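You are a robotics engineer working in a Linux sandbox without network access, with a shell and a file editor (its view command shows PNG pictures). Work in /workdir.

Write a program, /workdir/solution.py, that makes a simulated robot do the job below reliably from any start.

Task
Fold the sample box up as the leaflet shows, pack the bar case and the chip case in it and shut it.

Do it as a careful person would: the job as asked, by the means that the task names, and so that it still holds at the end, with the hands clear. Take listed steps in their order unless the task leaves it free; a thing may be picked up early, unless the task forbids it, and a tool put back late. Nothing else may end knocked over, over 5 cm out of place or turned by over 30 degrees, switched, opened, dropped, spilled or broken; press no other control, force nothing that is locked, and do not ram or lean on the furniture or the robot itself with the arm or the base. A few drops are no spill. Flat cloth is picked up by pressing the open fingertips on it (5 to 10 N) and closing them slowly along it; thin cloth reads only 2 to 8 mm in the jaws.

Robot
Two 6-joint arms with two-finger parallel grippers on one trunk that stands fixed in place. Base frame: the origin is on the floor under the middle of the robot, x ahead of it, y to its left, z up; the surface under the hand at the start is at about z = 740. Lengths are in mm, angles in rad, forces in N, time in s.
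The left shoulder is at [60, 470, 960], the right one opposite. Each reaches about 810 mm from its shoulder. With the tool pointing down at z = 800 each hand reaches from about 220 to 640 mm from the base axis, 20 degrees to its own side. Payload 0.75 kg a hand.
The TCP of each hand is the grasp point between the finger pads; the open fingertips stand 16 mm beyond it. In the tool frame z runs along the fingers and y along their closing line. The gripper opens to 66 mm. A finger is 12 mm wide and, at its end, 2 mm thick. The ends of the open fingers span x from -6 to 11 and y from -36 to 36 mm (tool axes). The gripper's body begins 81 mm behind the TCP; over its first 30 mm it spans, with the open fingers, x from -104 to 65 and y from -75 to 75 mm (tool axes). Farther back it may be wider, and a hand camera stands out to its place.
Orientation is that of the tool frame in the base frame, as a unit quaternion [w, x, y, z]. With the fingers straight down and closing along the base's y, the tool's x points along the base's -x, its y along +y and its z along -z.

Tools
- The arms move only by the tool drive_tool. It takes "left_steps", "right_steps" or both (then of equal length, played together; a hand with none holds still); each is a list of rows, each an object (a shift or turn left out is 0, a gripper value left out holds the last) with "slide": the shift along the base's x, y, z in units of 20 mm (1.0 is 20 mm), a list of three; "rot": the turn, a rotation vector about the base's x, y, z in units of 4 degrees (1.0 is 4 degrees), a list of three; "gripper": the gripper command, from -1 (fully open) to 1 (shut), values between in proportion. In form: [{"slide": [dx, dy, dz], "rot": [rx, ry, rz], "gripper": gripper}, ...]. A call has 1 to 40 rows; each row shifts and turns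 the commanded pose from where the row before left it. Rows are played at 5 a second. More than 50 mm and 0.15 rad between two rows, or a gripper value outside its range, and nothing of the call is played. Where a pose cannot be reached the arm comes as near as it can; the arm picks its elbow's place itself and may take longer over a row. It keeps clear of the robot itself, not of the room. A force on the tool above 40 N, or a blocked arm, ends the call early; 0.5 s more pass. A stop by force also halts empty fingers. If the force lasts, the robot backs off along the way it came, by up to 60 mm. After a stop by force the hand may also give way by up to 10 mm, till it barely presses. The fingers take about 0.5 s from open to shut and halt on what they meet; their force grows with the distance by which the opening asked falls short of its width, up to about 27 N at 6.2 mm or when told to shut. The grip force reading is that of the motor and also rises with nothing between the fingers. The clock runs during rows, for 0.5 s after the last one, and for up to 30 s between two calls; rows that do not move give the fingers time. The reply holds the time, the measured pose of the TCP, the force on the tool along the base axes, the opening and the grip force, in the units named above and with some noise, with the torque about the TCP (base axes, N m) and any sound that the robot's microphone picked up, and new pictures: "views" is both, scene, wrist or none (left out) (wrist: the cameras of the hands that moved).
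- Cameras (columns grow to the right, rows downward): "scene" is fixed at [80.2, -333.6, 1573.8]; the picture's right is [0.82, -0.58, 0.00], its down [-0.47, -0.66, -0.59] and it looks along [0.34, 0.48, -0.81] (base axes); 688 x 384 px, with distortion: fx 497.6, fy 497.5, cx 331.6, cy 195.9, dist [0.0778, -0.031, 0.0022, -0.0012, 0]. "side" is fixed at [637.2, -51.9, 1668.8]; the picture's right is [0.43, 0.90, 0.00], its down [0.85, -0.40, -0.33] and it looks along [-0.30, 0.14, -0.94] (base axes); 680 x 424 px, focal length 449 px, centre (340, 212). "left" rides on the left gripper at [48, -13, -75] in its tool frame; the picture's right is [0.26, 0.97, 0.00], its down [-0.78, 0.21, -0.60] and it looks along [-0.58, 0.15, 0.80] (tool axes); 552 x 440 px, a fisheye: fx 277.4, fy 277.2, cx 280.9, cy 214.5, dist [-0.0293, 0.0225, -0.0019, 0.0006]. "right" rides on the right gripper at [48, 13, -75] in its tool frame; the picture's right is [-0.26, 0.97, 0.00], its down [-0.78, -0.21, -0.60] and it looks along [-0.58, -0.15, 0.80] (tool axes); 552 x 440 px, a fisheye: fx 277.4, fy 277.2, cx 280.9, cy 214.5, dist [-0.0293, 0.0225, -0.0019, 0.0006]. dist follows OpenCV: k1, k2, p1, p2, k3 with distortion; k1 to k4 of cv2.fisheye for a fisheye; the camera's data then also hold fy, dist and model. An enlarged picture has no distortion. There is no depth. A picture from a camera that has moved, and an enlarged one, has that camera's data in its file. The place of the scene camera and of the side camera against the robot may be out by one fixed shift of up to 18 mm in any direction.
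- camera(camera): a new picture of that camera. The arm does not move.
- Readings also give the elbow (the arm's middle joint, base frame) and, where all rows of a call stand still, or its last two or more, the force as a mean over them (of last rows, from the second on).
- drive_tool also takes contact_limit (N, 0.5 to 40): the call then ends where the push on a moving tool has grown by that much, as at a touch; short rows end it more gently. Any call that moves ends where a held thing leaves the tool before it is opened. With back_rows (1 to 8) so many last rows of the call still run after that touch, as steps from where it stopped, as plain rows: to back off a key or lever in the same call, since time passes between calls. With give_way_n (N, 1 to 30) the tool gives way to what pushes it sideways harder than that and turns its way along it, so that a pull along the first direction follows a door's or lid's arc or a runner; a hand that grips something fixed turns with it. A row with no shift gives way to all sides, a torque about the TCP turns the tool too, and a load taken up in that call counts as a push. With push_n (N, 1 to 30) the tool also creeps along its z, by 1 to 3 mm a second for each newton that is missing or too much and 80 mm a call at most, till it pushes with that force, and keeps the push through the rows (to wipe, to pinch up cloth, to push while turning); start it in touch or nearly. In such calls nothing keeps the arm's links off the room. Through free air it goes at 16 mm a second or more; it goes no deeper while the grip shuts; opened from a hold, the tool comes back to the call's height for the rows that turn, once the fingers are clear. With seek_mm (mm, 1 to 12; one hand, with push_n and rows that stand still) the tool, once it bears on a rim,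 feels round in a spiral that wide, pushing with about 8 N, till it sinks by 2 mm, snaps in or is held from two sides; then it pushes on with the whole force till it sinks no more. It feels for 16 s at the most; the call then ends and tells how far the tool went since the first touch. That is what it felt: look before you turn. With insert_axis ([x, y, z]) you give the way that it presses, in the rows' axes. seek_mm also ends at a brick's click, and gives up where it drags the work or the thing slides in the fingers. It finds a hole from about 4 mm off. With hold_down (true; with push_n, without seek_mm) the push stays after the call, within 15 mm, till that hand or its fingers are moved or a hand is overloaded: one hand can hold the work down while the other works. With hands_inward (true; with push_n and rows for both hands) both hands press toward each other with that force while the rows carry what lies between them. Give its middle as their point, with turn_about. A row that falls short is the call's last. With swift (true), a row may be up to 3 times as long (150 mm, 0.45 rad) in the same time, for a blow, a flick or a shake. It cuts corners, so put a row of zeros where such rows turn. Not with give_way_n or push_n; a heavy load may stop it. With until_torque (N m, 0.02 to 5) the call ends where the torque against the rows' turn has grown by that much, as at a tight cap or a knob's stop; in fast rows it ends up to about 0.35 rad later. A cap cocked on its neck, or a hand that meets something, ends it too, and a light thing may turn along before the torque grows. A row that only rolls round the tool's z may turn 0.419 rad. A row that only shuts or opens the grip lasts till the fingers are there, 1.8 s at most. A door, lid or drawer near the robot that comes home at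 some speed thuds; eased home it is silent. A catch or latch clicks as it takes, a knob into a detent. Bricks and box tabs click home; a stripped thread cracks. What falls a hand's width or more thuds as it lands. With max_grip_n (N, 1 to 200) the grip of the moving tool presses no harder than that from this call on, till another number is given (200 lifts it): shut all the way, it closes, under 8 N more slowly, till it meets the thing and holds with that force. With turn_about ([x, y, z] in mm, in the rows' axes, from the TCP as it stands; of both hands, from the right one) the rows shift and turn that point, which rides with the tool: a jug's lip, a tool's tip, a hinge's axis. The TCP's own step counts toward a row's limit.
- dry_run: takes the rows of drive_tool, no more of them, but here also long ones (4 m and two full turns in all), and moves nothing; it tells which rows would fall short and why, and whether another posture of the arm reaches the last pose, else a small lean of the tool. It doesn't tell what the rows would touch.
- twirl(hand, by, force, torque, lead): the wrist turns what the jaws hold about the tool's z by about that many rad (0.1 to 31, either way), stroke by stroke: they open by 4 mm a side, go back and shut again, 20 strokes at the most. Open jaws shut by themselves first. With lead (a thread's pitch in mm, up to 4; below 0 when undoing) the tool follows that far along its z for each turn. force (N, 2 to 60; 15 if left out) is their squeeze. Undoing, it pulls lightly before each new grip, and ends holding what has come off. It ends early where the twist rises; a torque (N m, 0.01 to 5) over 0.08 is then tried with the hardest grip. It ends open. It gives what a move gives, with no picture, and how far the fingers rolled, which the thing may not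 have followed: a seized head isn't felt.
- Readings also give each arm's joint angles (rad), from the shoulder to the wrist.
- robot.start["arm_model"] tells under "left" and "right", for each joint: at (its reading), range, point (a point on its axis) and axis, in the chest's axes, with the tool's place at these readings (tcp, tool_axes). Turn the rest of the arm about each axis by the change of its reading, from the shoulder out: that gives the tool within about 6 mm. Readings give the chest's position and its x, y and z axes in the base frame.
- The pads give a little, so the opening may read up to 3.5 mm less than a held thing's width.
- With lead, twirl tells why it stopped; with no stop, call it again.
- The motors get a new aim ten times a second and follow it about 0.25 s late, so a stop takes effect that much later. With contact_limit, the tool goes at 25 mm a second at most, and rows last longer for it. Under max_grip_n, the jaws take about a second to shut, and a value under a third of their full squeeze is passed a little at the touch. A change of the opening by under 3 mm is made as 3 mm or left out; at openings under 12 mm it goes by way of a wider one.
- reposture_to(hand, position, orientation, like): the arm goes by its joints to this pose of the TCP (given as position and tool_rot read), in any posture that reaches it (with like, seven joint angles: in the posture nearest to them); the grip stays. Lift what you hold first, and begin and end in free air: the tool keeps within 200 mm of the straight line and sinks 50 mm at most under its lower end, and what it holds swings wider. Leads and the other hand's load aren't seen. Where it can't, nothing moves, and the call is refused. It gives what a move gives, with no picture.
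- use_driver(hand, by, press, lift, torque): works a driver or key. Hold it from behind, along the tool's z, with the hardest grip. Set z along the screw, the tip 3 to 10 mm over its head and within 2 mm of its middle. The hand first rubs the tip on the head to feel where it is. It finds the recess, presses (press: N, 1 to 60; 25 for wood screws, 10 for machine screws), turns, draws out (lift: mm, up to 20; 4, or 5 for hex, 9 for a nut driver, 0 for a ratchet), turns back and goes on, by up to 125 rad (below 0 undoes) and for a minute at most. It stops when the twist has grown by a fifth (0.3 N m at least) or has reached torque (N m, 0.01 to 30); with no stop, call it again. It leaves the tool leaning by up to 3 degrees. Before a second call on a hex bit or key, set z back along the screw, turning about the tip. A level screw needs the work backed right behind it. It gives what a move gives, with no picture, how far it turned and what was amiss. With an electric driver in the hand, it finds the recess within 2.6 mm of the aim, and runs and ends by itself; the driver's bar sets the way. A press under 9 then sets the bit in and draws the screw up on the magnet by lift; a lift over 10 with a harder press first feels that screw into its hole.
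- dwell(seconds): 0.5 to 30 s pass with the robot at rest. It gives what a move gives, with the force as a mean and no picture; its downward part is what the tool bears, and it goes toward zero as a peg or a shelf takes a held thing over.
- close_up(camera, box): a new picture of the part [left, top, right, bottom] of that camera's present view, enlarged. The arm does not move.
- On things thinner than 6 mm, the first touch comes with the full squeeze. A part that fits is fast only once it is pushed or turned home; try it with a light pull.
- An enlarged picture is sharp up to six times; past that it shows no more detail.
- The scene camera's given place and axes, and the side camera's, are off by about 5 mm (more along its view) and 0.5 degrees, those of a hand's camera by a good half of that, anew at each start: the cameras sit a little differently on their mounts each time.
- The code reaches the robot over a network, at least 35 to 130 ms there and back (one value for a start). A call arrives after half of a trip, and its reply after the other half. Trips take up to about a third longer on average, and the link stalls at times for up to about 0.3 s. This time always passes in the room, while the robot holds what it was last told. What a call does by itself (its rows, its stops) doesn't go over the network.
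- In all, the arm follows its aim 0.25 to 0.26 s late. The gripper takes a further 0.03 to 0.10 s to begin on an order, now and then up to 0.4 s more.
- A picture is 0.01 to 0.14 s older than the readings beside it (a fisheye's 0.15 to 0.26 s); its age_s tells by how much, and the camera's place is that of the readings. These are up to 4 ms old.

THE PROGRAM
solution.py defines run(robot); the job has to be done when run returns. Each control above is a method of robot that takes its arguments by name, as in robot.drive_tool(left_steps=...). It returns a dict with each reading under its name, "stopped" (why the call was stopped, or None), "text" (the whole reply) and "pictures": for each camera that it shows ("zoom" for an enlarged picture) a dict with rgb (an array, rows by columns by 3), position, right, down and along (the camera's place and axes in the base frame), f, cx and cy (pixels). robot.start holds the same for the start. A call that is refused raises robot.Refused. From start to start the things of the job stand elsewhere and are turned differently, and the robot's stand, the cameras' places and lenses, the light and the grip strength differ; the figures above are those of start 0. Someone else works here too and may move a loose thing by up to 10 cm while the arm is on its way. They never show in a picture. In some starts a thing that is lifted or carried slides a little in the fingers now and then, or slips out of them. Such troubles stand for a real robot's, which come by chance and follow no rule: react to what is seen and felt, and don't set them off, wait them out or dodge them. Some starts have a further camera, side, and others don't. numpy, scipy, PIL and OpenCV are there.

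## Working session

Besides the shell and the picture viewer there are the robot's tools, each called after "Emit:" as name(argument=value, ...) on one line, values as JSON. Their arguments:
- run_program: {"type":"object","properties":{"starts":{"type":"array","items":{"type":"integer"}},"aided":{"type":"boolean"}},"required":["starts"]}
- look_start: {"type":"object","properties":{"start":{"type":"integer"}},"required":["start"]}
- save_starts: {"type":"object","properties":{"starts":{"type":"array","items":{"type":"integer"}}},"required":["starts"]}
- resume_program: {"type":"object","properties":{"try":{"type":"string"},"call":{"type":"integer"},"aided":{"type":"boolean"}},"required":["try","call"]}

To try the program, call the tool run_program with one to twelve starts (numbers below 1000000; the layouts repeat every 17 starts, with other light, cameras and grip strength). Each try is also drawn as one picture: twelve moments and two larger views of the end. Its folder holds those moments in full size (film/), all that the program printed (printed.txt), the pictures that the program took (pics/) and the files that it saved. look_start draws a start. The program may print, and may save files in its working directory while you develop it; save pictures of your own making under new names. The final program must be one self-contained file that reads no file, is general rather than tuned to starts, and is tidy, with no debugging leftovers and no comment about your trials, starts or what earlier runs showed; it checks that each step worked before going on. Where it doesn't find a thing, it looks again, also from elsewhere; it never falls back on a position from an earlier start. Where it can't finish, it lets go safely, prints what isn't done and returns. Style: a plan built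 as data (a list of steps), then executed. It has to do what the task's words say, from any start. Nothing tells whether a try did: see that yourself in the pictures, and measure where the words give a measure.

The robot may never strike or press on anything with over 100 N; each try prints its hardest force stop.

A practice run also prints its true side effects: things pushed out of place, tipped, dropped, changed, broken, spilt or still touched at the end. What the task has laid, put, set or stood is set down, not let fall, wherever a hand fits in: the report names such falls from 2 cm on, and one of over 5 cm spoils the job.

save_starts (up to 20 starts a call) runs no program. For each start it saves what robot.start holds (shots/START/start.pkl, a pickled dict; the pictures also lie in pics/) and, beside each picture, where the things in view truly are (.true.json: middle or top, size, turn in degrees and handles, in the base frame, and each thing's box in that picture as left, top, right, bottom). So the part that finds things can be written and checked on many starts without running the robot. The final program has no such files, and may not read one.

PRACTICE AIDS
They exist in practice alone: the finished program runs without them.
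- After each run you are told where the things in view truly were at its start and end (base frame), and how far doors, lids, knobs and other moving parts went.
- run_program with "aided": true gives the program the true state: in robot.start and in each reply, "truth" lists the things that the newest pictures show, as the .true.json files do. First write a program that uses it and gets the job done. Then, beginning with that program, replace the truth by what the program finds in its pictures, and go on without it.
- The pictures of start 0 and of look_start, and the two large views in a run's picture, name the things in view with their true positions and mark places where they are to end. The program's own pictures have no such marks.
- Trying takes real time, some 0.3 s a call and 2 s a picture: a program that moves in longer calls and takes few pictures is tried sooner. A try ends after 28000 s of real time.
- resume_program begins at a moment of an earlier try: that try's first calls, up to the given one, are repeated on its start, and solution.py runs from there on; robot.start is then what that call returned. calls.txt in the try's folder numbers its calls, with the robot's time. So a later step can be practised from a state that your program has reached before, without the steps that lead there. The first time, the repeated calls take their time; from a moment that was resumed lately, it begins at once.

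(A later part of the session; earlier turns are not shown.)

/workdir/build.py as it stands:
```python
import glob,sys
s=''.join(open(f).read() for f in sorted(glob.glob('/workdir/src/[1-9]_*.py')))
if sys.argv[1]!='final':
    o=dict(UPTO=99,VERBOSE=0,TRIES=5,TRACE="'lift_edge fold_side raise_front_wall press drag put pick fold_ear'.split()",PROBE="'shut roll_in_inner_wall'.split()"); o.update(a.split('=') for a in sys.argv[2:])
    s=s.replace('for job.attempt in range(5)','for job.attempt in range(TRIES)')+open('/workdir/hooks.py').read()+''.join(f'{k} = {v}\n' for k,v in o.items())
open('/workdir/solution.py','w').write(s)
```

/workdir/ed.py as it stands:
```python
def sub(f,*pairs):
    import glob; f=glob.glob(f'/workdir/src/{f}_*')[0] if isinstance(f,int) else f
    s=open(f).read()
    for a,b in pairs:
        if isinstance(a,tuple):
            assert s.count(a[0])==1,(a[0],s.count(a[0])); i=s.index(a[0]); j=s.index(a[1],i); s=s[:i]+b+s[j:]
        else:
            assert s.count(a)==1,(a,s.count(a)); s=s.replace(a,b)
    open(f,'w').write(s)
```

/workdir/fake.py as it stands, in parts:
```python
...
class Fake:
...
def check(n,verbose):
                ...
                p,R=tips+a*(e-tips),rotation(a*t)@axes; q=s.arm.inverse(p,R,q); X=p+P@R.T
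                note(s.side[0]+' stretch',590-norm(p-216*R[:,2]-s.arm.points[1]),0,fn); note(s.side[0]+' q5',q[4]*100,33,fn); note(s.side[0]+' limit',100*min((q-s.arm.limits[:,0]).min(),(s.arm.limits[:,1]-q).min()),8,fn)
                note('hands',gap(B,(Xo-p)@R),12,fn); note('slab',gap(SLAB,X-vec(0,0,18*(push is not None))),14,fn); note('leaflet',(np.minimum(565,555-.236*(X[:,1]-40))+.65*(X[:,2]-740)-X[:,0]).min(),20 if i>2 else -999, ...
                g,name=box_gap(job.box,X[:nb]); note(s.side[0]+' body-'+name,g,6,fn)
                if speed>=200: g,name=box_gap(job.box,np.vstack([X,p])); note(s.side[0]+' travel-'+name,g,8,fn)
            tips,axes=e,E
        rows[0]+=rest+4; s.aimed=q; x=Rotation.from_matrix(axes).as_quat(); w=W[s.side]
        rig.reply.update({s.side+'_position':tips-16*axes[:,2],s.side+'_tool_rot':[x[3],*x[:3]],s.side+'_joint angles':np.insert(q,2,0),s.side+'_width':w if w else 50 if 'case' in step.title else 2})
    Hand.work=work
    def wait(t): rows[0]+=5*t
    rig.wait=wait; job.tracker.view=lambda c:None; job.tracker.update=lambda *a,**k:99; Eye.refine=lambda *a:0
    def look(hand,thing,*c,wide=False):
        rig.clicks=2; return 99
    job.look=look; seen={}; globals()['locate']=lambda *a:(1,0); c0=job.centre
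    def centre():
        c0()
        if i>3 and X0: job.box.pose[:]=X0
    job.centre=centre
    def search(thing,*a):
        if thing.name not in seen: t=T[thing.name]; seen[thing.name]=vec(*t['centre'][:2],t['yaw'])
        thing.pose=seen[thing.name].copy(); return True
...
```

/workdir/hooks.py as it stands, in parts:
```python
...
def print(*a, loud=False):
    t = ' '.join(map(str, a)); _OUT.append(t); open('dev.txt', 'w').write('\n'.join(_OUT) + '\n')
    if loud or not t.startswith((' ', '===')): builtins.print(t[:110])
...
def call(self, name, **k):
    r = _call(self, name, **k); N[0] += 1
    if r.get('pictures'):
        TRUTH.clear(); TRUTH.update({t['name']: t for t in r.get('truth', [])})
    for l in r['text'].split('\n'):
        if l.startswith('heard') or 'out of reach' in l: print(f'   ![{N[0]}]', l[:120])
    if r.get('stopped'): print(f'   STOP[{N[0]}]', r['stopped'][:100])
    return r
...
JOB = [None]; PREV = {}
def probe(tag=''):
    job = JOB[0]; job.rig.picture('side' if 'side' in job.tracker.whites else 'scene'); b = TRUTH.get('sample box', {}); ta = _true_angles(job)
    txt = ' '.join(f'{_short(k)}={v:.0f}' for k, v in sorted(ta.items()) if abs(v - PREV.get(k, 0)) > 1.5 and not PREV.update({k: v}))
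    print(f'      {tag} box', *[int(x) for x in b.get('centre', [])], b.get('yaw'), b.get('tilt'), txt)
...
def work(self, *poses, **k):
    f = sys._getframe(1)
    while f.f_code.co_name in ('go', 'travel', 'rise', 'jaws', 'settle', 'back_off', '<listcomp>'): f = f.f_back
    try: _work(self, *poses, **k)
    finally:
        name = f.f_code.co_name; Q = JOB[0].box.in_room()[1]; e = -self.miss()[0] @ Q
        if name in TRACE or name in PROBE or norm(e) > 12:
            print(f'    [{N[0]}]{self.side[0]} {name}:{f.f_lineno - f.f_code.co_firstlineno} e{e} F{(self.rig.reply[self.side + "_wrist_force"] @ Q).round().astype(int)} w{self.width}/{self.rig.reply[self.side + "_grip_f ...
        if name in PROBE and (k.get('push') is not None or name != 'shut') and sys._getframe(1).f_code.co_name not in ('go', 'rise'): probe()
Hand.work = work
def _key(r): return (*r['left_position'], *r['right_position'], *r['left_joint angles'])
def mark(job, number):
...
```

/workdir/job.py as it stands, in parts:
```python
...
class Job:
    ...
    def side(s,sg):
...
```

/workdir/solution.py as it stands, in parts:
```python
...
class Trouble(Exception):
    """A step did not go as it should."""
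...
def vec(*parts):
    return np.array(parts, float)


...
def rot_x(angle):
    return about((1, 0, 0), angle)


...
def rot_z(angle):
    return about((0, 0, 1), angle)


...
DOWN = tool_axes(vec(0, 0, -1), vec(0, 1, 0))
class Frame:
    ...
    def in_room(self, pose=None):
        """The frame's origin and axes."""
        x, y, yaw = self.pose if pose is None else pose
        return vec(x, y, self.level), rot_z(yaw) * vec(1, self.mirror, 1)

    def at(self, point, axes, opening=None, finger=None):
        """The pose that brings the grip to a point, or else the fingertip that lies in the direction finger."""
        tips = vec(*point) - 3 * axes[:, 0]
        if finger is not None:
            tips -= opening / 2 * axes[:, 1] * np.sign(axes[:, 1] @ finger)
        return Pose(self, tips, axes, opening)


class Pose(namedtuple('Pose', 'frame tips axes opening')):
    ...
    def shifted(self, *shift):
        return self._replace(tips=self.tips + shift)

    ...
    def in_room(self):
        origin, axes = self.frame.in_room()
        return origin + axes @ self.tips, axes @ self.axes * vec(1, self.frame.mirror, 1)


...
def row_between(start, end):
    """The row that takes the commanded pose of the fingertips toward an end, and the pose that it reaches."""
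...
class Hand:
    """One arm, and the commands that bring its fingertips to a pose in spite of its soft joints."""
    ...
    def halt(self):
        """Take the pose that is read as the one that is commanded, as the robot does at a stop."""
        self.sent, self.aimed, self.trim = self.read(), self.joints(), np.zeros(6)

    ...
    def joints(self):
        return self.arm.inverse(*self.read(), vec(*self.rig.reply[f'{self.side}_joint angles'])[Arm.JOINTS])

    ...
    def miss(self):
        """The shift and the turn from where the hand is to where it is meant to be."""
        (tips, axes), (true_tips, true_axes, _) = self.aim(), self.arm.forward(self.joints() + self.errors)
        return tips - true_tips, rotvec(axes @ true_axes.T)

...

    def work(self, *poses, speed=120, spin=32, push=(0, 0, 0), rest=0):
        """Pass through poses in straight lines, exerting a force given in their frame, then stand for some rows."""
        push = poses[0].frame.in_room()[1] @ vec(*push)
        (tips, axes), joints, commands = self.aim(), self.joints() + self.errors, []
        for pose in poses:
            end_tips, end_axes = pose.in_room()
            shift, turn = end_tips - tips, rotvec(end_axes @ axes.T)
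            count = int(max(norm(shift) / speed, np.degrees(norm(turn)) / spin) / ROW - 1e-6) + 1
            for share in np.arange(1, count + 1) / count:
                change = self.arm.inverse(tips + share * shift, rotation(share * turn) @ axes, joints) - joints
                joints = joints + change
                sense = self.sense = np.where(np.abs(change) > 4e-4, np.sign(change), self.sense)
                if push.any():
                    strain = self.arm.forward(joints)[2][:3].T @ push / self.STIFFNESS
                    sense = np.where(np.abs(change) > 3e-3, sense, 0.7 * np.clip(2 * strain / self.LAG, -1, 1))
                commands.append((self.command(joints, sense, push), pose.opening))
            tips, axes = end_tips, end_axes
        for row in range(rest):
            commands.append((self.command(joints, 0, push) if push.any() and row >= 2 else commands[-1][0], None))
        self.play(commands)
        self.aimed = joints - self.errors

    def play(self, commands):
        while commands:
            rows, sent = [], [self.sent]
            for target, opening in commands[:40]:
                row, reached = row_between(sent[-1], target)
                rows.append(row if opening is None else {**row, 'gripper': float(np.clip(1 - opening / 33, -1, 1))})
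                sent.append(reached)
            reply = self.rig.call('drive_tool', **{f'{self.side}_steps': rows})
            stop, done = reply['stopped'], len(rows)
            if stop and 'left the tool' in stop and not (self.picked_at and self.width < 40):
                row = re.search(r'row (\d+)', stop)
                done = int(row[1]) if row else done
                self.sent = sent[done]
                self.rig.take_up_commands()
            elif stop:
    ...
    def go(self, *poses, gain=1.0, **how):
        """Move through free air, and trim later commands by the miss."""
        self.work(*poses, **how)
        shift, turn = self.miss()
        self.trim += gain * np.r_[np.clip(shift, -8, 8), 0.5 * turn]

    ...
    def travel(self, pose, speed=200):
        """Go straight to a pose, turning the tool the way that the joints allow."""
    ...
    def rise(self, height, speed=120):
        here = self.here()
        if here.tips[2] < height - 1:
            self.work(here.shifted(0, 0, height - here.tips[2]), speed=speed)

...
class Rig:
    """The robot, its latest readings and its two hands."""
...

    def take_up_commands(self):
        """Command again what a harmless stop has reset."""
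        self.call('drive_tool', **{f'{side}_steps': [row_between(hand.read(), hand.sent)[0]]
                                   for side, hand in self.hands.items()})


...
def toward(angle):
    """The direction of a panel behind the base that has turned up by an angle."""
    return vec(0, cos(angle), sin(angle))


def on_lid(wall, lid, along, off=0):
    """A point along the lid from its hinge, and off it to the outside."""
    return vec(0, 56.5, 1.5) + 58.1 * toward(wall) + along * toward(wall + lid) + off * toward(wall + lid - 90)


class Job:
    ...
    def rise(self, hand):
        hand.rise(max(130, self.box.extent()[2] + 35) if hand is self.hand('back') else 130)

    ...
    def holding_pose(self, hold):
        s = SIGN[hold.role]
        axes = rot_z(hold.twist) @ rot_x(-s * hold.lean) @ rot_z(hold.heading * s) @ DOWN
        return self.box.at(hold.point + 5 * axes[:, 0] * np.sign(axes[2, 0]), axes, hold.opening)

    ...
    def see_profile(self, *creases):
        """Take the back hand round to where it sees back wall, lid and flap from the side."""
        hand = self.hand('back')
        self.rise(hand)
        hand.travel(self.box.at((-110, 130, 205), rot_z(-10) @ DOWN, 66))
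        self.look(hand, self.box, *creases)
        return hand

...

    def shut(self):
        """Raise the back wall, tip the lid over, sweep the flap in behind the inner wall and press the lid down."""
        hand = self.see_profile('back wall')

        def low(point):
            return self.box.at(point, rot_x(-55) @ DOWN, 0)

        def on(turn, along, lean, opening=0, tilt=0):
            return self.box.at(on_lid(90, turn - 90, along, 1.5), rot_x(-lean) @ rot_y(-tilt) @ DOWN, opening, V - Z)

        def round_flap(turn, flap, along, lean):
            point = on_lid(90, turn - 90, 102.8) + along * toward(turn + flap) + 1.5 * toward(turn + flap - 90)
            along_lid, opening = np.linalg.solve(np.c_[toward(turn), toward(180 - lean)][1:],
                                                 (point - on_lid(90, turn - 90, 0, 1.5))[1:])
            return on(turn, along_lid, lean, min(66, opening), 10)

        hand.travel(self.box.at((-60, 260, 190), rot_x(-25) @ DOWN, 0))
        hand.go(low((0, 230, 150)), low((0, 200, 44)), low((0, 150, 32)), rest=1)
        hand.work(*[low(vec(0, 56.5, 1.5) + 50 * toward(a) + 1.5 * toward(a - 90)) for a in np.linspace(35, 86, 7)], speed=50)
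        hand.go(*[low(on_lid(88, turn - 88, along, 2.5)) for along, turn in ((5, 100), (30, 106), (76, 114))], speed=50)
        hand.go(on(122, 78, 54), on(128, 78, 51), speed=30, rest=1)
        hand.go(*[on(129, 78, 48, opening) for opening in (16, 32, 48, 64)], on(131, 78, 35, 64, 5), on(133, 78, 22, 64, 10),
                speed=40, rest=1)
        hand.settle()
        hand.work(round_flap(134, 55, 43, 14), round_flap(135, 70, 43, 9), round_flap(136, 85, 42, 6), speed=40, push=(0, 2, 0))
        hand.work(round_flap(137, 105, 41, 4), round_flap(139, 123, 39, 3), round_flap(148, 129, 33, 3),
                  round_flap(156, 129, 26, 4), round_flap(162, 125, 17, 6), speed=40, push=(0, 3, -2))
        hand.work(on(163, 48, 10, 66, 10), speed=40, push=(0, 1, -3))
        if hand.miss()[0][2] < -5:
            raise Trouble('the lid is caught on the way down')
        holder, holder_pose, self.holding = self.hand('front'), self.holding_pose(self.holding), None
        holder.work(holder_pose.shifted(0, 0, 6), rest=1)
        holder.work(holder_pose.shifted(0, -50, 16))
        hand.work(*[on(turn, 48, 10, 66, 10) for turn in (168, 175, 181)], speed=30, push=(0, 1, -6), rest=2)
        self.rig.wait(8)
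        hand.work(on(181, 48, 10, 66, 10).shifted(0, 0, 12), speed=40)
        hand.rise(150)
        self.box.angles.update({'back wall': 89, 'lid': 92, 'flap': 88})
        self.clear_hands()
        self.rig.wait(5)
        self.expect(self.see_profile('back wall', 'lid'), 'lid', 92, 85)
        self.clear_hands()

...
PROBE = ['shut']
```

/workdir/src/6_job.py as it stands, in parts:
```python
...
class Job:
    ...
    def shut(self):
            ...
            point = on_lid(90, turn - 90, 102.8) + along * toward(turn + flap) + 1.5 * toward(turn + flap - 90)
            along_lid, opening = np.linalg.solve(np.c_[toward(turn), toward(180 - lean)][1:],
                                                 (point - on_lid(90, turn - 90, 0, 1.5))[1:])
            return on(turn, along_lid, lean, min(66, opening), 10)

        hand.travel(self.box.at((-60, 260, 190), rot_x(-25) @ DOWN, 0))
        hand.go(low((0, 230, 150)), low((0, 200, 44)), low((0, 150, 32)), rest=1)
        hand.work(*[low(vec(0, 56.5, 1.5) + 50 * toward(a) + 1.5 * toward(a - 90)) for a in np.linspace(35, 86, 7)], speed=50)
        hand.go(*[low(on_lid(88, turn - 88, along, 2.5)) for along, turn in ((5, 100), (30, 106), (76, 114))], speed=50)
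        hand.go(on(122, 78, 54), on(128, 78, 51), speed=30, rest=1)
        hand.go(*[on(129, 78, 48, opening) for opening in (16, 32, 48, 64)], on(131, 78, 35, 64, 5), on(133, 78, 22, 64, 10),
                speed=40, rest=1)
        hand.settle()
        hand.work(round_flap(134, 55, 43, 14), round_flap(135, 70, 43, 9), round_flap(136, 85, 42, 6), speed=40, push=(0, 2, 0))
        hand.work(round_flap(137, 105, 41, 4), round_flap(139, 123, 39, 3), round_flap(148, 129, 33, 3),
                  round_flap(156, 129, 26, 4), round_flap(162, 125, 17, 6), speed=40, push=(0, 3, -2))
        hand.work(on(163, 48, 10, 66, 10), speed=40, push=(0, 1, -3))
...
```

View /workdir/a.png

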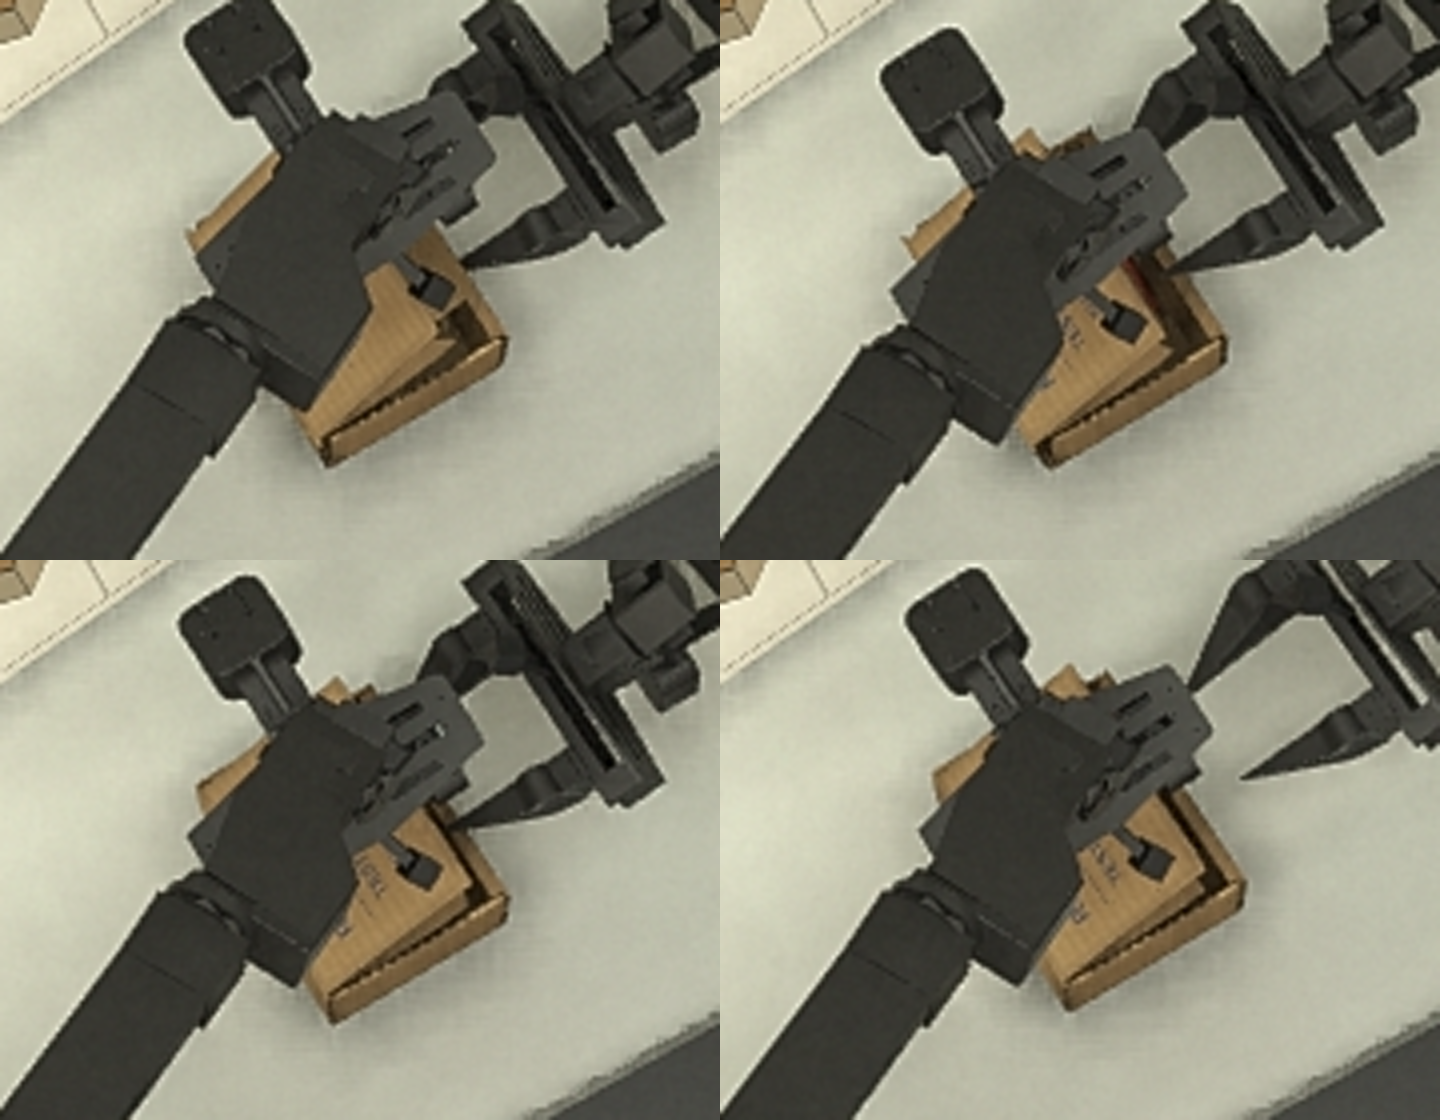

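```bash
cd /workdir && cp -r src src_onehand
python3 - <<'E'
from ed import sub
sub(4,("""    def work(self, *poses, speed=120, spin=32, push=(0, 0, 0), rest=0):
        \"\"\"Pass through poses in straight lines, exerting a force given in their frame, then stand for some rows.\"\"\"
""","""    def plan(self, *poses, speed=120, spin=32, push=(0, 0, 0), rest=0):
        \"\"\"The commands that pass through poses in straight lines, exerting a force given in their frame, and then rest.\"\"\"
"""),
(("        self.play(commands)\n","    def go("),"""        self.aimed = joints - self.errors
        return commands

    def rows(self, commands):
        \"\"\"The rows that carry commands out, and the commanded pose before and after each.\"\"\"
        rows, sent = [], [self.sent]
        for target, opening in commands:
            row, reached = row_between(sent[-1], target)
            rows.append(row if opening is None else {**row, 'gripper': float(np.clip(1 - opening / 33, -1, 1))})
            sent.append(reached)
        return rows, sent

    def work(self, *poses, **how):
        self.rig.play({self: self.plan(*poses, **how)})

"""),
("""    def take_up_commands(self):""",'''    def play(self, plans):
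        """Play each hand's commands, all of one length, together."""
        while left := min(map(len, plans.values())):
            parts = {hand: hand.rows(commands[:40]) for hand, commands in plans.items()}
            reply = self.call('drive_tool', **{f'{hand.side}_steps': rows for hand, (rows, _) in parts.items()})
            stop, done = reply['stopped'], min(left, 40)
            if stop and ('left the tool' not in stop or any(hand.picked_at and hand.width < 40 for hand in plans)):
                for hand in self.hands.values():
                    hand.halt()
                raise Trouble(stop.split(';')[0])
            if stop and (row := re.search(r'row (\\d+)', stop)):
                done = int(row[1])
            for hand, (_, sent) in parts.items():
                hand.sent = sent[done]
            if stop:
                self.take_up_commands()
            elif 'out of reach' in reply['text']:
                for hand in plans:
                    hand.aimed = hand.joints()
                raise Trouble('a hand fell short')
            plans = {hand: commands[done:] for hand, commands in plans.items()}

    def take_up_commands(self):'''))
sub(6,(("    def shut(self):","        hand.rise(150)"),'''    def shut(self):
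        """Raise the back wall and tip the lid over, tuck the flap in with the other hand, and press the lid down."""
        hand, tucker = self.see_profile('back wall'), self.hand('front')

        def low(point):
            return self.box.at(point, rot_x(-55) @ DOWN, 0)

        def on(turn):
            return self.box.at(on_lid(90, turn - 90, 82, 2.5), rot_x(np.interp(turn, (120, 180), (-54, -38))) @ DOWN, 0)

        def behind_flap(turn, flap, along=37):
            point = on_lid(88, turn - 88, 102.8) + along * toward(turn + flap) + 3 * toward(turn + flap - 90)
            return self.box.at(point, rot_x(60) @ rot_z(-90) @ DOWN, 56)

        hand.travel(self.box.at((-60, 260, 190), rot_x(-25) @ DOWN, 0))
        hand.go(low((0, 230, 150)), low((0, 200, 44)), low((0, 150, 32)), rest=1)
        hand.work(*[low(vec(0, 56.5, 1.5) + 50 * toward(a) + 1.5 * toward(a - 90)) for a in np.linspace(35, 86, 7)], speed=50)
        hand.go(*[low(on_lid(88, turn - 88, along, 2.5)) for along, turn in ((5, 100), (30, 106), (80, 114))], speed=50)
        hand.go(on(122), on(130), on(138), speed=30, rest=1)
        held, self.holding = self.holding_pose(self.holding), None
        tucker.work(held.shifted(0, 0, 6), rest=1)
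        tucker.work(held.shifted(0, -55, 16), held.shifted(0, -55, 100), behind_flap(138, 0))
        tucker.go(behind_flap(138, 15), behind_flap(138, 30), speed=50, rest=1)
        tucker.work(*[behind_flap(138, flap) for flap in np.linspace(42, 110, 7)], speed=50, push=3 * V)
        stages = [(142, 110, 37), (146, 110, 37), (150, 110, 35), (154, 110, 30), (158, 107, 24), (162, 103, 17)]
        self.rig.play({hand: hand.plan(*[on(turn) for turn, _, _ in stages], push=-3 * Z),
                       tucker: tucker.plan(*[behind_flap(*stage) for stage in stages], push=3 * V)})
        if hand.miss()[0][2] < -9:
            raise Trouble('the lid is caught on the way down')
        tucker.work(held.shifted(0, 0, 8), held.shifted(0, -50, 30))
        hand.work(on(168), on(175), on(181), speed=30, push=-5 * Z, rest=2)
        self.rig.wait(8)
        hand.work(on(181).shifted(0, 0, 12), speed=40)
'''))
sub('hooks.py',("def _key(r):",'''_play = Rig.play
def play(self, plans):
    _play(self, plans)
    if len(plans) > 1:
        Q = JOB[0].box.in_room()[1]
        for h in plans: print(f'    [{N[0]}]{h.side[0]} both e{-h.miss()[0] @ Q} F{(self.reply[h.side + "_wrist_force"] @ Q).round().astype(int)}')
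        if PROBE: probe()
Rig.play = play
def _key(r):'''),
("if name in PROBE and (k.get('push') is not None or name != 'shut') and sys._getframe(1).f_code.co_name not in ('go', 'rise'): probe()",
"if name in PROBE and (name == 'shut' and f.f_lineno - f.f_code.co_firstlineno > 17 or sys._getframe(1).f_code.co_name not in ('go', 'rise') and name != 'shut'): probe()"))
sub('fake.py',("    Hand.work=work\n","    Hand.work=work; Hand.plan=lambda s,*p,**k:(p,k)\n    def play(pl):\n        for j in range(6):\n            for h,(p,k) in pl.items(): h.work(p[j],**k)\n    rig.play=play\n"))
E
for X in "(372,15,3)" "(344,-15,-3)"; do X0="$X" python3 fake.py 99 0 | grep -E "shut" | cut -c1-400 & done; wait;  X0="(372,-15,3)" python3 fake.py 99 15 | grep -E "shut" | cut -c1-400;  python3 build.py dev VERBOSE=0 TRIES=1 "PROBE=['shut']" "TRACE=['tow']"; grep -n "def shut" solution.py
```

```text
0 21 shut the box t=875 | r stretch -1 withdraw:916 | l body-flap -1 shut:1372 | l body-lid -1 shut:1371
0 21 shut the box t=873 | l body-flap -1 shut:1372 | l body-lid -1 shut:1371
15 21 shut the box t=896 | r body-flap -1 shut:1372 | r body-lid -1 shut:1371
1355:    def shut(self):
```

Emit:
resume_program(try="062_start39", call=579, aided=true)

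```text
start 39: the program ran to its end; ended at 1052 s after 27 calls; force stops 0; side effects: sample box lid is still touched; sample box flap is still touched; sample box does not stay where it was left; sb bars does not stay where it was left; sb chips does not stay where it was left; picture: runs/064_start39/film.png
truly, at the start (base frame, mm): sample box middle [378.0, 77.0, 741.0], turned 33.0 degrees; bar case middle [264.0, -126.0, 748.0], turned 172.0 degrees; sample box inside top [377.0, 78.0, 743.0], turned 33.0 degrees; chip case middle [366.0, -234.0, 748.0], turned -71.0 degrees; sample box back wall middle [331.0, 149.0, 741.0], turned to -0.0 degrees (shut 90.0, open 0.0); sample box left side middle [294.0, 22.0, 741.0], turned to -0.0 degrees (shut 90.0, open 0.0); sample box left back ear middle [249.0, 91.0, 741.0], turned to 0.0 degrees (shut 90.0, open 0.0); sample box front wall middle [425.0, 5.0, 741.0], turned to -0.0 degrees (shut 90.0, open 0.0); sample box right side middle [462.0, 132.0, 741.0], turned to -0.0 degrees (shut 90.0, open 0.0); sample box left front ear middle [339.0, -47.0, 741.0], turned to -0.0 degrees (shut 90.0, open 0.0); sample box right back ear middle [417.0, 201.0, 741.0], turned to 0.0 degrees (shut 90.0, open 0.0); sample box lid middle [287.0, 216.0, 741.0], turned to -0.0 degrees (shut 90.0, open 0.0); sample box wall top middle [442.0, -22.0, 741.0], turned to -0.0 degrees (shut 90.0, open 0.0); sample box left lid wing middle [213.0, 171.0, 741.0], turned to 0.0 degrees (shut 90.0, open 0.0); sample box right front ear middle [507.0, 62.0, 741.0], turned to -0.0 degrees (shut 90.0, open 0.0); sample box inner wall middle [460.0, -49.0, 741.0], turned to -0.0 degrees (shut 90.0, open 0.0)
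truly, at the end (base frame, mm): sample box middle [368.0, 7.0, 745.0], turned 3.0 degrees; bar case middle [367.0, 0.0, 770.0], turned -177.0 degrees; chip case middle [366.0, 1.0, 754.0], turned 93.0 degrees; sample box lid flap middle [370.0, -41.0, 825.0], turned to 96.9 degrees (shut 90.0, open 0.0); sample box wall top middle [371.0, -50.0, 799.0], turned to 94.8 degrees (shut 90.0, open 0.0); sample box lid middle [368.0, 13.0, 827.0], turned to 61.7 degrees (shut 90.0, open 0.0); sample box front wall middle [371.0, -51.0, 770.0], turned to 89.5 degrees (shut 90.0, open 0.0); sample box inner wall middle [370.0, -44.0, 770.0], turned to 84.4 degrees (shut 90.0, open 0.0); sample box right lid wing middle [434.0, 5.0, 810.0], turned to 93.5 degrees (shut 90.0, open 0.0); sample box left lid wing middle [303.0, -1.0, 810.0], turned to 94.7 degrees (shut 90.0, open 0.0); sample box back wall middle [365.0, 62.0, 777.0], turned to 90.4 degrees (shut 90.0, open 0.0); sample box right side middle [440.0, 9.0, 774.0], turned to 89.8 degrees (shut 90.0, open 0.0); sample box left side middle [296.0, 2.0, 774.0], turned to 89.8 degrees (shut 90.0, open 0.0); sample box right back ear middle [408.0, 60.0, 777.0], turned to 90.2 degrees (shut 90.0, open 0.0); sample box left back ear middle [323.0, 56.0, 777.0], turned to 90.2 degrees (shut 90.0, open 0.0); leaflet middle [668.0, 96.0, 873.0], turned -81.0 degrees
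truly, parts that move: sample box back wall turns from 90 (shut) to 0 (open) degrees: -0 at the start, -0 to 90.5 on the way, 90.4 at the end; sample box left side turns from 90 (shut) to 0 (open) degrees: -0 at the start, -0 to 89.8 on the way, 89.8 at the end; sample box left back ear turns from 90 (shut) to 0 (open) degrees: 0 at the start, 0 to 90.8 on the way, 90.2 at the end; sample box front wall turns from 90 (shut) to 0 (open) degrees: -0 at the start, -0 to 89.6 on the way, 89.5 at the end; sample box right side turns from 90 (shut) to 0 (open) degrees: -0 at the start, -0 to 89.8 on the way, 89.8 at the end; sample box left front ear turns from 90 (shut) to 0 (open) degrees: -0 at the start, -0 to -0 on the way, -0 at the end; sample box right back ear turns from 90 (shut) to 0 (open) degrees: 0 at the start, 0 to 90.5 on the way, 90.2 at the end; sample box lid turns from 90 (shut) to 0 (open) degrees: -0 at the start, -0 to 61.7 on the way, 61.7 at the end
shut the box: the lid is caught on the way down
Not done: shut the box
```

```bash
cd /workdir; cut -c1-130 runs/064_start39/dev.txt
```

```text
  [582]l sam 83/0 mv[ 0.1 -0.6 -0.4] d[-4.  -4.9 -0.8] wt=84/95 iw=95/84 fbe=95/90
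  [585]r sam 120/0 mv[ 1.2  3.2 -0.5] d[-3.4 -1.2 -1.1] nbe=95/91
  [590]l sam 219/0 mv[ 1.5 -2.2  0.4] d[-2.  -3.4 -0.7] bw=40/42
    [591]l shut:14 e[-0.8 -1.3  4.3] F[ 7 -5  0] w0.0/24.2
    [592]l shut:15 e[-3.3  3.5 -6.8] F[-5  4  5] w0.0/24.4
    [593]l shut:16 e[ 3.4  1.6 -0.5] F[-6  7  4] w0.0/24.0
    [594]l shut:17 e[ 5.  -1.   1.5] F[-1  3 -5] w0.0/24.2
    [595]l shut:18 e[1.7 1.  1.8] F[-5  9  3] w0.0/24.2
       box 366 0 745 3.0 3 bw=90 fbe=90 fs=90 fw=94 f=53 fw=90 iw=84 lid=44 nbe=91 ns=90 nw=95 wt=95
    [597]r shut:20 e[ 1.7 -1.6  1.2] F[-2 -1 -5] w55.9/0.0
       box 366 -14 742 3.0 0 lid=38
    [599]r shut:21 e[0.1 1.  1.9] F[-7 -5  2] w55.9/0.2
       box 366 -14 742 3.0 0 
    [601]r shut:22 e[0.4 1.6 3. ] F[1 0 4] w55.9/0.1
       box 366 -15 741 3.0 0 f=59
    [603]r shut:23 e[-0.4  1.7  3. ] F[-6 -6  5] w55.9/0.2
       box 364 2 741 4.0 0 bw=83 f=96 lid=60
    [605]l both e[-0.6 -1.  16.6] F[-10  20  19]
    [605]r both e[ 5.4 -3.1  4.3] F[ 3 -7  2]
       box 368 7 745 3.0 4 bw=90
shut the box: the lid is caught on the way down
Not done: shut the box
```

```bash
cd /workdir && python3 - <<'E'
from ed import sub
sub(6,("on_lid(90, turn - 90, 82, 2.5)","on_lid(90, turn - 90, 76, 2.5)"),("(80, 114))], speed=50)","(76, 114))], speed=50)"),
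("            return self.box.at(point, rot_x(60) @ rot_z(-90) @ DOWN, 56)","            return self.box.at(point + 9 * V, rot_x(60) @ rot_z(-90) @ DOWN, 56)"),
("hand.go(on(122), on(130), on(138), speed=30, rest=1)","hand.go(on(122), on(131), on(140), speed=30, rest=1)"),
(("        tucker.work(held.shifted(0, -55, 16)","        self.rig.play("),"""        tucker.work(held.shifted(0, -55, 16), held.shifted(0, -55, 115), held.shifted(0, 0, 110))
        tucker.go(behind_flap(143, 15), behind_flap(143, 30), speed=70, rest=1)
        tucker.work(*[behind_flap(143, flap) for flap in np.linspace(42, 112, 7)], speed=50, push=4 * V)
        stages = [(146, 113, 37), (150, 113, 35), (154, 112, 30), (158, 109, 24), (162, 105, 17)]
"""),("push=-3 * Z),","push=-4 * Z),"),("stages], push=3 * V)})","stages], push=4 * V)})"))
sub('fake.py',("for j in range(6)","for j in range(5)"))
E
python3 build.py dev VERBOSE=0 TRIES=1 "PROBE=['shut']" "TRACE=['tow']"
```

```text
(no output)
```

Emit:
resume_program(try="062_start39", call=579, aided=true)

```text
start 39: the program ran to its end; ended at 1086 s after 42 calls; force stops 0; side effects: none; picture: runs/065_start39/film.png
truly, at the start (base frame, mm): sample box middle [378.0, 77.0, 741.0], turned 33.0 degrees; bar case middle [264.0, -126.0, 748.0], turned 172.0 degrees; sample box inside top [377.0, 78.0, 743.0], turned 33.0 degrees; chip case middle [366.0, -234.0, 748.0], turned -71.0 degrees; sample box back wall middle [331.0, 149.0, 741.0], turned to -0.0 degrees (shut 90.0, open 0.0); sample box left side middle [294.0, 22.0, 741.0], turned to -0.0 degrees (shut 90.0, open 0.0); sample box left back ear middle [249.0, 91.0, 741.0], turned to 0.0 degrees (shut 90.0, open 0.0); sample box front wall middle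 [425.0, 5.0, 741.0], turned to -0.0 degrees (shut 90.0, open 0.0); sample box right side middle [462.0, 132.0, 741.0], turned to -0.0 degrees (shut 90.0, open 0.0); sample box left front ear middle [339.0, -47.0, 741.0], turned to -0.0 degrees (shut 90.0, open 0.0); sample box right back ear middle [417.0, 201.0, 741.0], turned to 0.0 degrees (shut 90.0, open 0.0); sample box lid middle [287.0, 216.0, 741.0], turned to -0.0 degrees (shut 90.0, open 0.0); sample box wall top middle [442.0, -22.0, 741.0], turned to -0.0 degrees (shut 90.0, open 0.0); sample box left lid wing middle [213.0, 171.0, 741.0], turned to 0.0 degrees (shut 90.0, open 0.0); sample box right front ear middle [507.0, 62.0, 741.0], turned to -0.0 degrees (shut 90.0, open 0.0); sample box inner wall middle [460.0, -49.0, 741.0], turned to -0.0 degrees (shut 90.0, open 0.0)
truly, at the end (base frame, mm): sample box middle [363.0, 21.0, 741.0], turned 4.0 degrees; bar case middle [363.0, 17.0, 767.0], turned -176.0 degrees; sample box inside top [363.0, 23.0, 743.0], turned 4.0 degrees; chip case middle [361.0, 17.0, 751.0], turned 94.0 degrees; sample box lid flap middle [357.0, 115.0, 907.0], turned to 19.8 degrees (shut 90.0, open 0.0); sample box left lid wing middle [293.0, 98.0, 836.0], turned to 94.6 degrees (shut 90.0, open 0.0); sample box lid middle [357.0, 122.0, 832.0], turned to 45.9 degrees (shut 90.0, open 0.0); sample box left back ear middle [318.0, 72.0, 771.0], turned to 88.7 degrees (shut 90.0, open 0.0); sample box right lid wing middle [424.0, 106.0, 835.0], turned to 93.5 degrees (shut 90.0, open 0.0); sample box left side middle [292.0, 16.0, 771.0], turned to 89.8 degrees (shut 90.0, open 0.0); sample box back wall middle [358.0, 99.0, 761.0], turned to 42.6 degrees (shut 90.0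, open 0.0); sample box right back ear middle [402.0, 77.0, 771.0], turned to 88.8 degrees (shut 90.0, open 0.0); sample box wall top middle [366.0, -32.0, 799.0], turned to 94.4 degrees (shut 90.0, open 0.0); sample box inner wall middle [366.0, -29.0, 770.0], turned to 84.8 degrees (shut 90.0, open 0.0); sample box front wall middle [367.0, -36.0, 771.0], turned to 89.5 degrees (shut 90.0, open 0.0); sample box right side middle [435.0, 26.0, 771.0], turned to 89.8 degrees (shut 90.0, open 0.0)
truly, parts that move: sample box back wall turns from 90 (shut) to 0 (open) degrees: -0 at the start, -0 to 90.5 on the way, 42.6 at the end; sample box left side turns from 90 (shut) to 0 (open) degrees: -0 at the start, -0 to 89.8 on the way, 89.8 at the end; sample box left back ear turns from 90 (shut) to 0 (open) degrees: 0 at the start, 0 to 90.8 on the way, 88.7 at the end; sample box front wall turns from 90 (shut) to 0 (open) degrees: -0 at the start, -0 to 89.6 on the way, 89.5 at the end; sample box right side turns from 90 (shut) to 0 (open) degrees: -0 at the start, -0 to 89.8 on the way, 89.8 at the end; sample box left front ear turns from 90 (shut) to 0 (open) degrees: -0 at the start, -0 to -0 on the way, -0 at the end; sample box right back ear turns from 90 (shut) to 0 (open) degrees: 0 at the start, 0 to 90.5 on the way, 88.8 at the end; sample box lid turns from 90 (shut) to 0 (open) degrees: -0 at the start, -0 to 88.3 on the way, 45.9 at the end
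shut the box: the sample box is not as it was
Not done: shut the box
```

```bash
cd /workdir; cut -c1-130 runs/065_start39/dev.txt | tail -n +8
```

```text
    [595]l shut:18 e[1.9 0.2 2.1] F[-5  9  3] w0.0/24.2
       box 366 0 744 3.0 3 bw=90 fbe=90 fs=90 fw=94 f=53 fw=90 iw=84 lid=46 nbe=91 ns=90 nw=95 wt=95
    [597]r shut:20 e[ 1.4 -1.7  1. ] F[-1  0 -4] w55.9/0.0
       box 366 -11 742 3.0 0 lid=42
    [599]r shut:21 e[0.2 1.6 1.4] F[-4 -5  3] w55.9/0.1
       box 366 -12 742 3.0 0 
    [601]r shut:22 e[0.4 0.9 3.6] F[3 2 5] w55.9/0.1
       box 366 -12 741 3.0 0 f=64
    [603]r shut:23 e[-1.7  2.4  1.4] F[-6 -6  5] w55.9/0.2
       box 362 21 741 4.0 0 bw=85 f=81 lid=69
    [605]l both e[-6.2  2.1 -4.8] F[-6  8  3]
    [605]r both e[-2.5  4.3  0.3] F[ 3  4 -2]
       box 362 26 741 4.0 0 bw=90 f=54 lid=78
    [607]r shut:29 e[-0.4  0.1 -3.3] F[ 6  5 -6] w55.9/0.1
       box 362 26 741 4.0 0 
    [609]l shut:30 e[-6.3 -0.7  3. ] F[-7 10 10] w0.0/24.0
       box 362 25 746 3.0 4 f=-3 lid=88
    [612]l shut:32 e[-4.6  0.2 -2.3] F[-2  1 -5] w0.0/23.7
       box 363 21 741 4.0 0 f=12 lid=85
    [614]l shut:33 e[-4.2  0.  -2. ] F[-2  1 -6] w0.0/24.2
       box 363 21 741 4.0 0 bw=81 f=14 lid=56 nbe=89
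  [621]l sam 101/35 mv[-1.2  2.3  0.7] d[  1.6 -22.6  -1.7] bw=0/43 lid=85/46 f=88/20 BAD
shut the box: the sample box is not as it was
Not done: shut the box
```

```bash
cd /workdir
python3 - <<'E'
from ed import sub
sub(6,(("        def on(turn):","        def behind_flap"),'''        def on(turn, along, lean, opening=0):
            return self.box.at(on_lid(90, turn - 90, along, 2), rot_x(-lean) @ DOWN, opening, Z - V)

        def astride(turn):
            """One finger on the lid and the other behind the back wall, which keeps the box from escaping."""
            return on(turn, 50, np.degrees(np.arccos((59 - on_lid(90, turn - 90, 50, 2)[1]) / 64)), 64)

'''),("point + 9 * V","point + 3 * V"),
("        hand.go(on(122), on(131), on(140), speed=30, rest=1)\n","""        hand.go(on(122, 76, 52), on(131, 76, 42), on(140, 74, 30), speed=40, rest=1)
        hand.work(on(141, 64, 30, 64), on(141, 50, 34, 64), astride(142), speed=40, push=-3 * Z, rest=2)
"""),
("hand.plan(*[on(turn) for turn, _, _ in stages], push=-4 * Z)","hand.plan(*[astride(turn) for turn, _, _ in stages], push=(0, -3, -5))"),
("hand.work(on(168), on(175), on(181), speed=30, push=-5 * Z, rest=2)","hand.work(astride(168), astride(175), astride(181), speed=30, push=-6 * Z, rest=2)"),
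("hand.work(on(181).shifted(0, 0, 12), speed=40)","hand.work(astride(181).shifted(0, 8, 10), speed=40)"))
sub('hooks.py',("f.f_lineno - f.f_code.co_firstlineno > 17","f.f_lineno - f.f_code.co_firstlineno > 21"))
E
X0="(372,-15,3)" python3 fake.py 99 0 | grep -E "shut" | cut -c1-400; python3 build.py dev VERBOSE=0 TRIES=1 "PROBE=['shut']" "TRACE=['tow']"
```

```text
0 21 shut the box t=876 | l body-flap -1 shut:1378 | l body-lid -1 shut:1375 | l body-near wing 1 shut:1390
```

Emit:
resume_program(try="062_start39", call=579, aided=true)

```text
start 39: the program ran to its end; ended at 1096 s after 48 calls; force stops 0; side effects: none; picture: runs/066_start39/film.png
truly, at the start (base frame, mm): sample box middle [378.0, 77.0, 741.0], turned 33.0 degrees; bar case middle [264.0, -126.0, 748.0], turned 172.0 degrees; sample box inside top [377.0, 78.0, 743.0], turned 33.0 degrees; chip case middle [366.0, -234.0, 748.0], turned -71.0 degrees; sample box back wall middle [331.0, 149.0, 741.0], turned to -0.0 degrees (shut 90.0, open 0.0); sample box left side middle [294.0, 22.0, 741.0], turned to -0.0 degrees (shut 90.0, open 0.0); sample box left back ear middle [249.0, 91.0, 741.0], turned to 0.0 degrees (shut 90.0, open 0.0); sample box front wall middle [425.0, 5.0, 741.0], turned to -0.0 degrees (shut 90.0, open 0.0); sample box right side middle [462.0, 132.0, 741.0], turned to -0.0 degrees (shut 90.0, open 0.0); sample box left front ear middle [339.0, -47.0, 741.0], turned to -0.0 degrees (shut 90.0, open 0.0); sample box right back ear middle [417.0, 201.0, 741.0], turned to 0.0 degrees (shut 90.0, open 0.0); sample box lid middle [287.0, 216.0, 741.0], turned to -0.0 degrees (shut 90.0, open 0.0); sample box wall top middle [442.0, -22.0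, 741.0], turned to -0.0 degrees (shut 90.0, open 0.0); sample box left lid wing middle [213.0, 171.0, 741.0], turned to 0.0 degrees (shut 90.0, open 0.0); sample box right front ear middle [507.0, 62.0, 741.0], turned to -0.0 degrees (shut 90.0, open 0.0); sample box inner wall middle [460.0, -49.0, 741.0], turned to -0.0 degrees (shut 90.0, open 0.0)
truly, at the end (base frame, mm): sample box wall top middle [370.0, -56.0, 799.0], turned to 94.9 degrees (shut 90.0, open 0.0); sample box front wall middle [370.0, -59.0, 771.0], turned to 89.5 degrees (shut 90.0, open 0.0); sample box back wall middle [364.0, 55.0, 771.0], turned to 87.9 degrees (shut 90.0, open 0.0); sample box inner wall middle [370.0, -52.0, 770.0], turned to 84.4 degrees (shut 90.0, open 0.0); sample box lid flap middle [369.0, -47.0, 773.0], turned to 86.4 degrees (shut 90.0, open 0.0); sample box left back ear middle [322.0, 49.0, 771.0], turned to 89.6 degrees (shut 90.0, open 0.0); sample box lid middle [367.0, 5.0, 798.0], turned to 93.4 degrees (shut 90.0, open 0.0); sample box left lid wing middle [302.0, -1.0, 778.0], turned to 94.8 degrees (shut 90.0, open 0.0); sample box left side middle [296.0, -6.0, 771.0], turned to 89.8 degrees (shut 90.0, open 0.0); sample box right side middle [439.0, 2.0, 771.0], turned to 89.8 degrees (shut 90.0, open 0.0); leaflet middle [668.0, 96.0, 873.0], turned -81.0 degrees
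truly, parts that move: sample box back wall turns from 90 (shut) to 0 (open) degrees: -0 at the start, -0 to 90.5 on the way, 87.9 at the end; sample box left side turns from 90 (shut) to 0 (open) degrees: -0 at the start, -0 to 89.8 on the way, 89.8 at the end; sample box left back ear turns from 90 (shut) to 0 (open) degrees: 0 at the start, 0 to 91.3 on the way, 89.6 at the end; sample box front wall turns from 90 (shut) to 0 (open) degrees: -0 at the start, -0 to 89.6 on the way, 89.5 at the end; sample box right side turns from 90 (shut) to 0 (open) degrees: -0 at the start, -0 to 89.8 on the way, 89.8 at the end; sample box left front ear turns from 90 (shut) to 0 (open) degrees: -0 at the start, -0 to -0 on the way, -0 at the end; sample box right back ear turns from 90 (shut) to 0 (open) degrees: 0 at the start, 0 to 91 on the way, 89.7 at the end; sample box lid turns from 90 (shut) to 0 (open) degrees: -0 at the start, -0 to 93.4 on the way, 93.4 at the end
```

```bash
cd /workdir; cut -c1-130 runs/066_start39/dev.txt | tail -n +8
```

```text
    [596]l shut:22 e[-2.6  0.1  4.5] F[-7  9  1] w0.0/23.9
       box 366 0 744 3.0 2 bw=90 fbe=90 fs=90 fw=94 f=53 fw=90 iw=84 lid=46 nbe=91 ns=90 nw=95 wt=95
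    [598]l shut:23 e[-3.6  0.3 -6. ] F[ 0 -2  5] w64.1/0.6
       box 366 0 743 3.0 1 lid=56
    [600]r shut:25 e[ 0.6  0.3 -2.2] F[ 5  5 -6] w55.9/0.0
       box 366 -3 741 2.0 0 lid=54
    [602]r shut:26 e[1.1 0.6 2.3] F[-6 -6  2] w55.9/0.0
       box 366 -3 741 2.0 0 
    [604]r shut:27 e[0.6 1.6 2.1] F[2 3 2] w55.9/0.0
       box 366 -3 741 2.0 0 
    [606]r shut:28 e[ 0.8 -1.1  0.6] F[ -5 -11   4] w55.9/0.1
       box 366 0 741 3.0 0 bw=85 f=114 lid=66
    [608]l both e[-1.6 -0.2 -3.2] F[-6 11  8]
    [608]r both e[-1.5 -0.7 -2.4] F[ 4  2 -3]
       box 367 -1 741 3.0 0 bw=90 f=139 lid=72
    [610]r shut:34 e[-0.6  0.6 -2.8] F[ 7  4 -6] w55.9/0.0
       box 367 -1 741 3.0 0 f=100 lid=76
    [612]l shut:35 e[-3.4  1.1 -4.1] F[-4  8  8] w64.1/0.7
       box 367 -1 741 3.0 0 f=87 lid=93
    [615]l shut:37 e[-3.  -2.  -4.9] F[ 7 -6 -5] w63.8/0.0
       box 367 -2 741 3.0 0 bw=88
    [617]l shut:38 e[-0.9 -2.3 -3.5] F[-1  1 -5] w63.8/0.0
       box 367 -2 741 3.0 0 
  [624]l sam 109/0 mv[ 1.2 -2.1  0.2] d[-2.  -1.8 -0.5] bw=88/88 lid=92/93
  [625]l sam 110/0 mv[-0.1 -0.8 -0.4] d[-2.1 -2.6 -0.9] lid=92/93
=== 21 shut the box | call 627 t 1096
```

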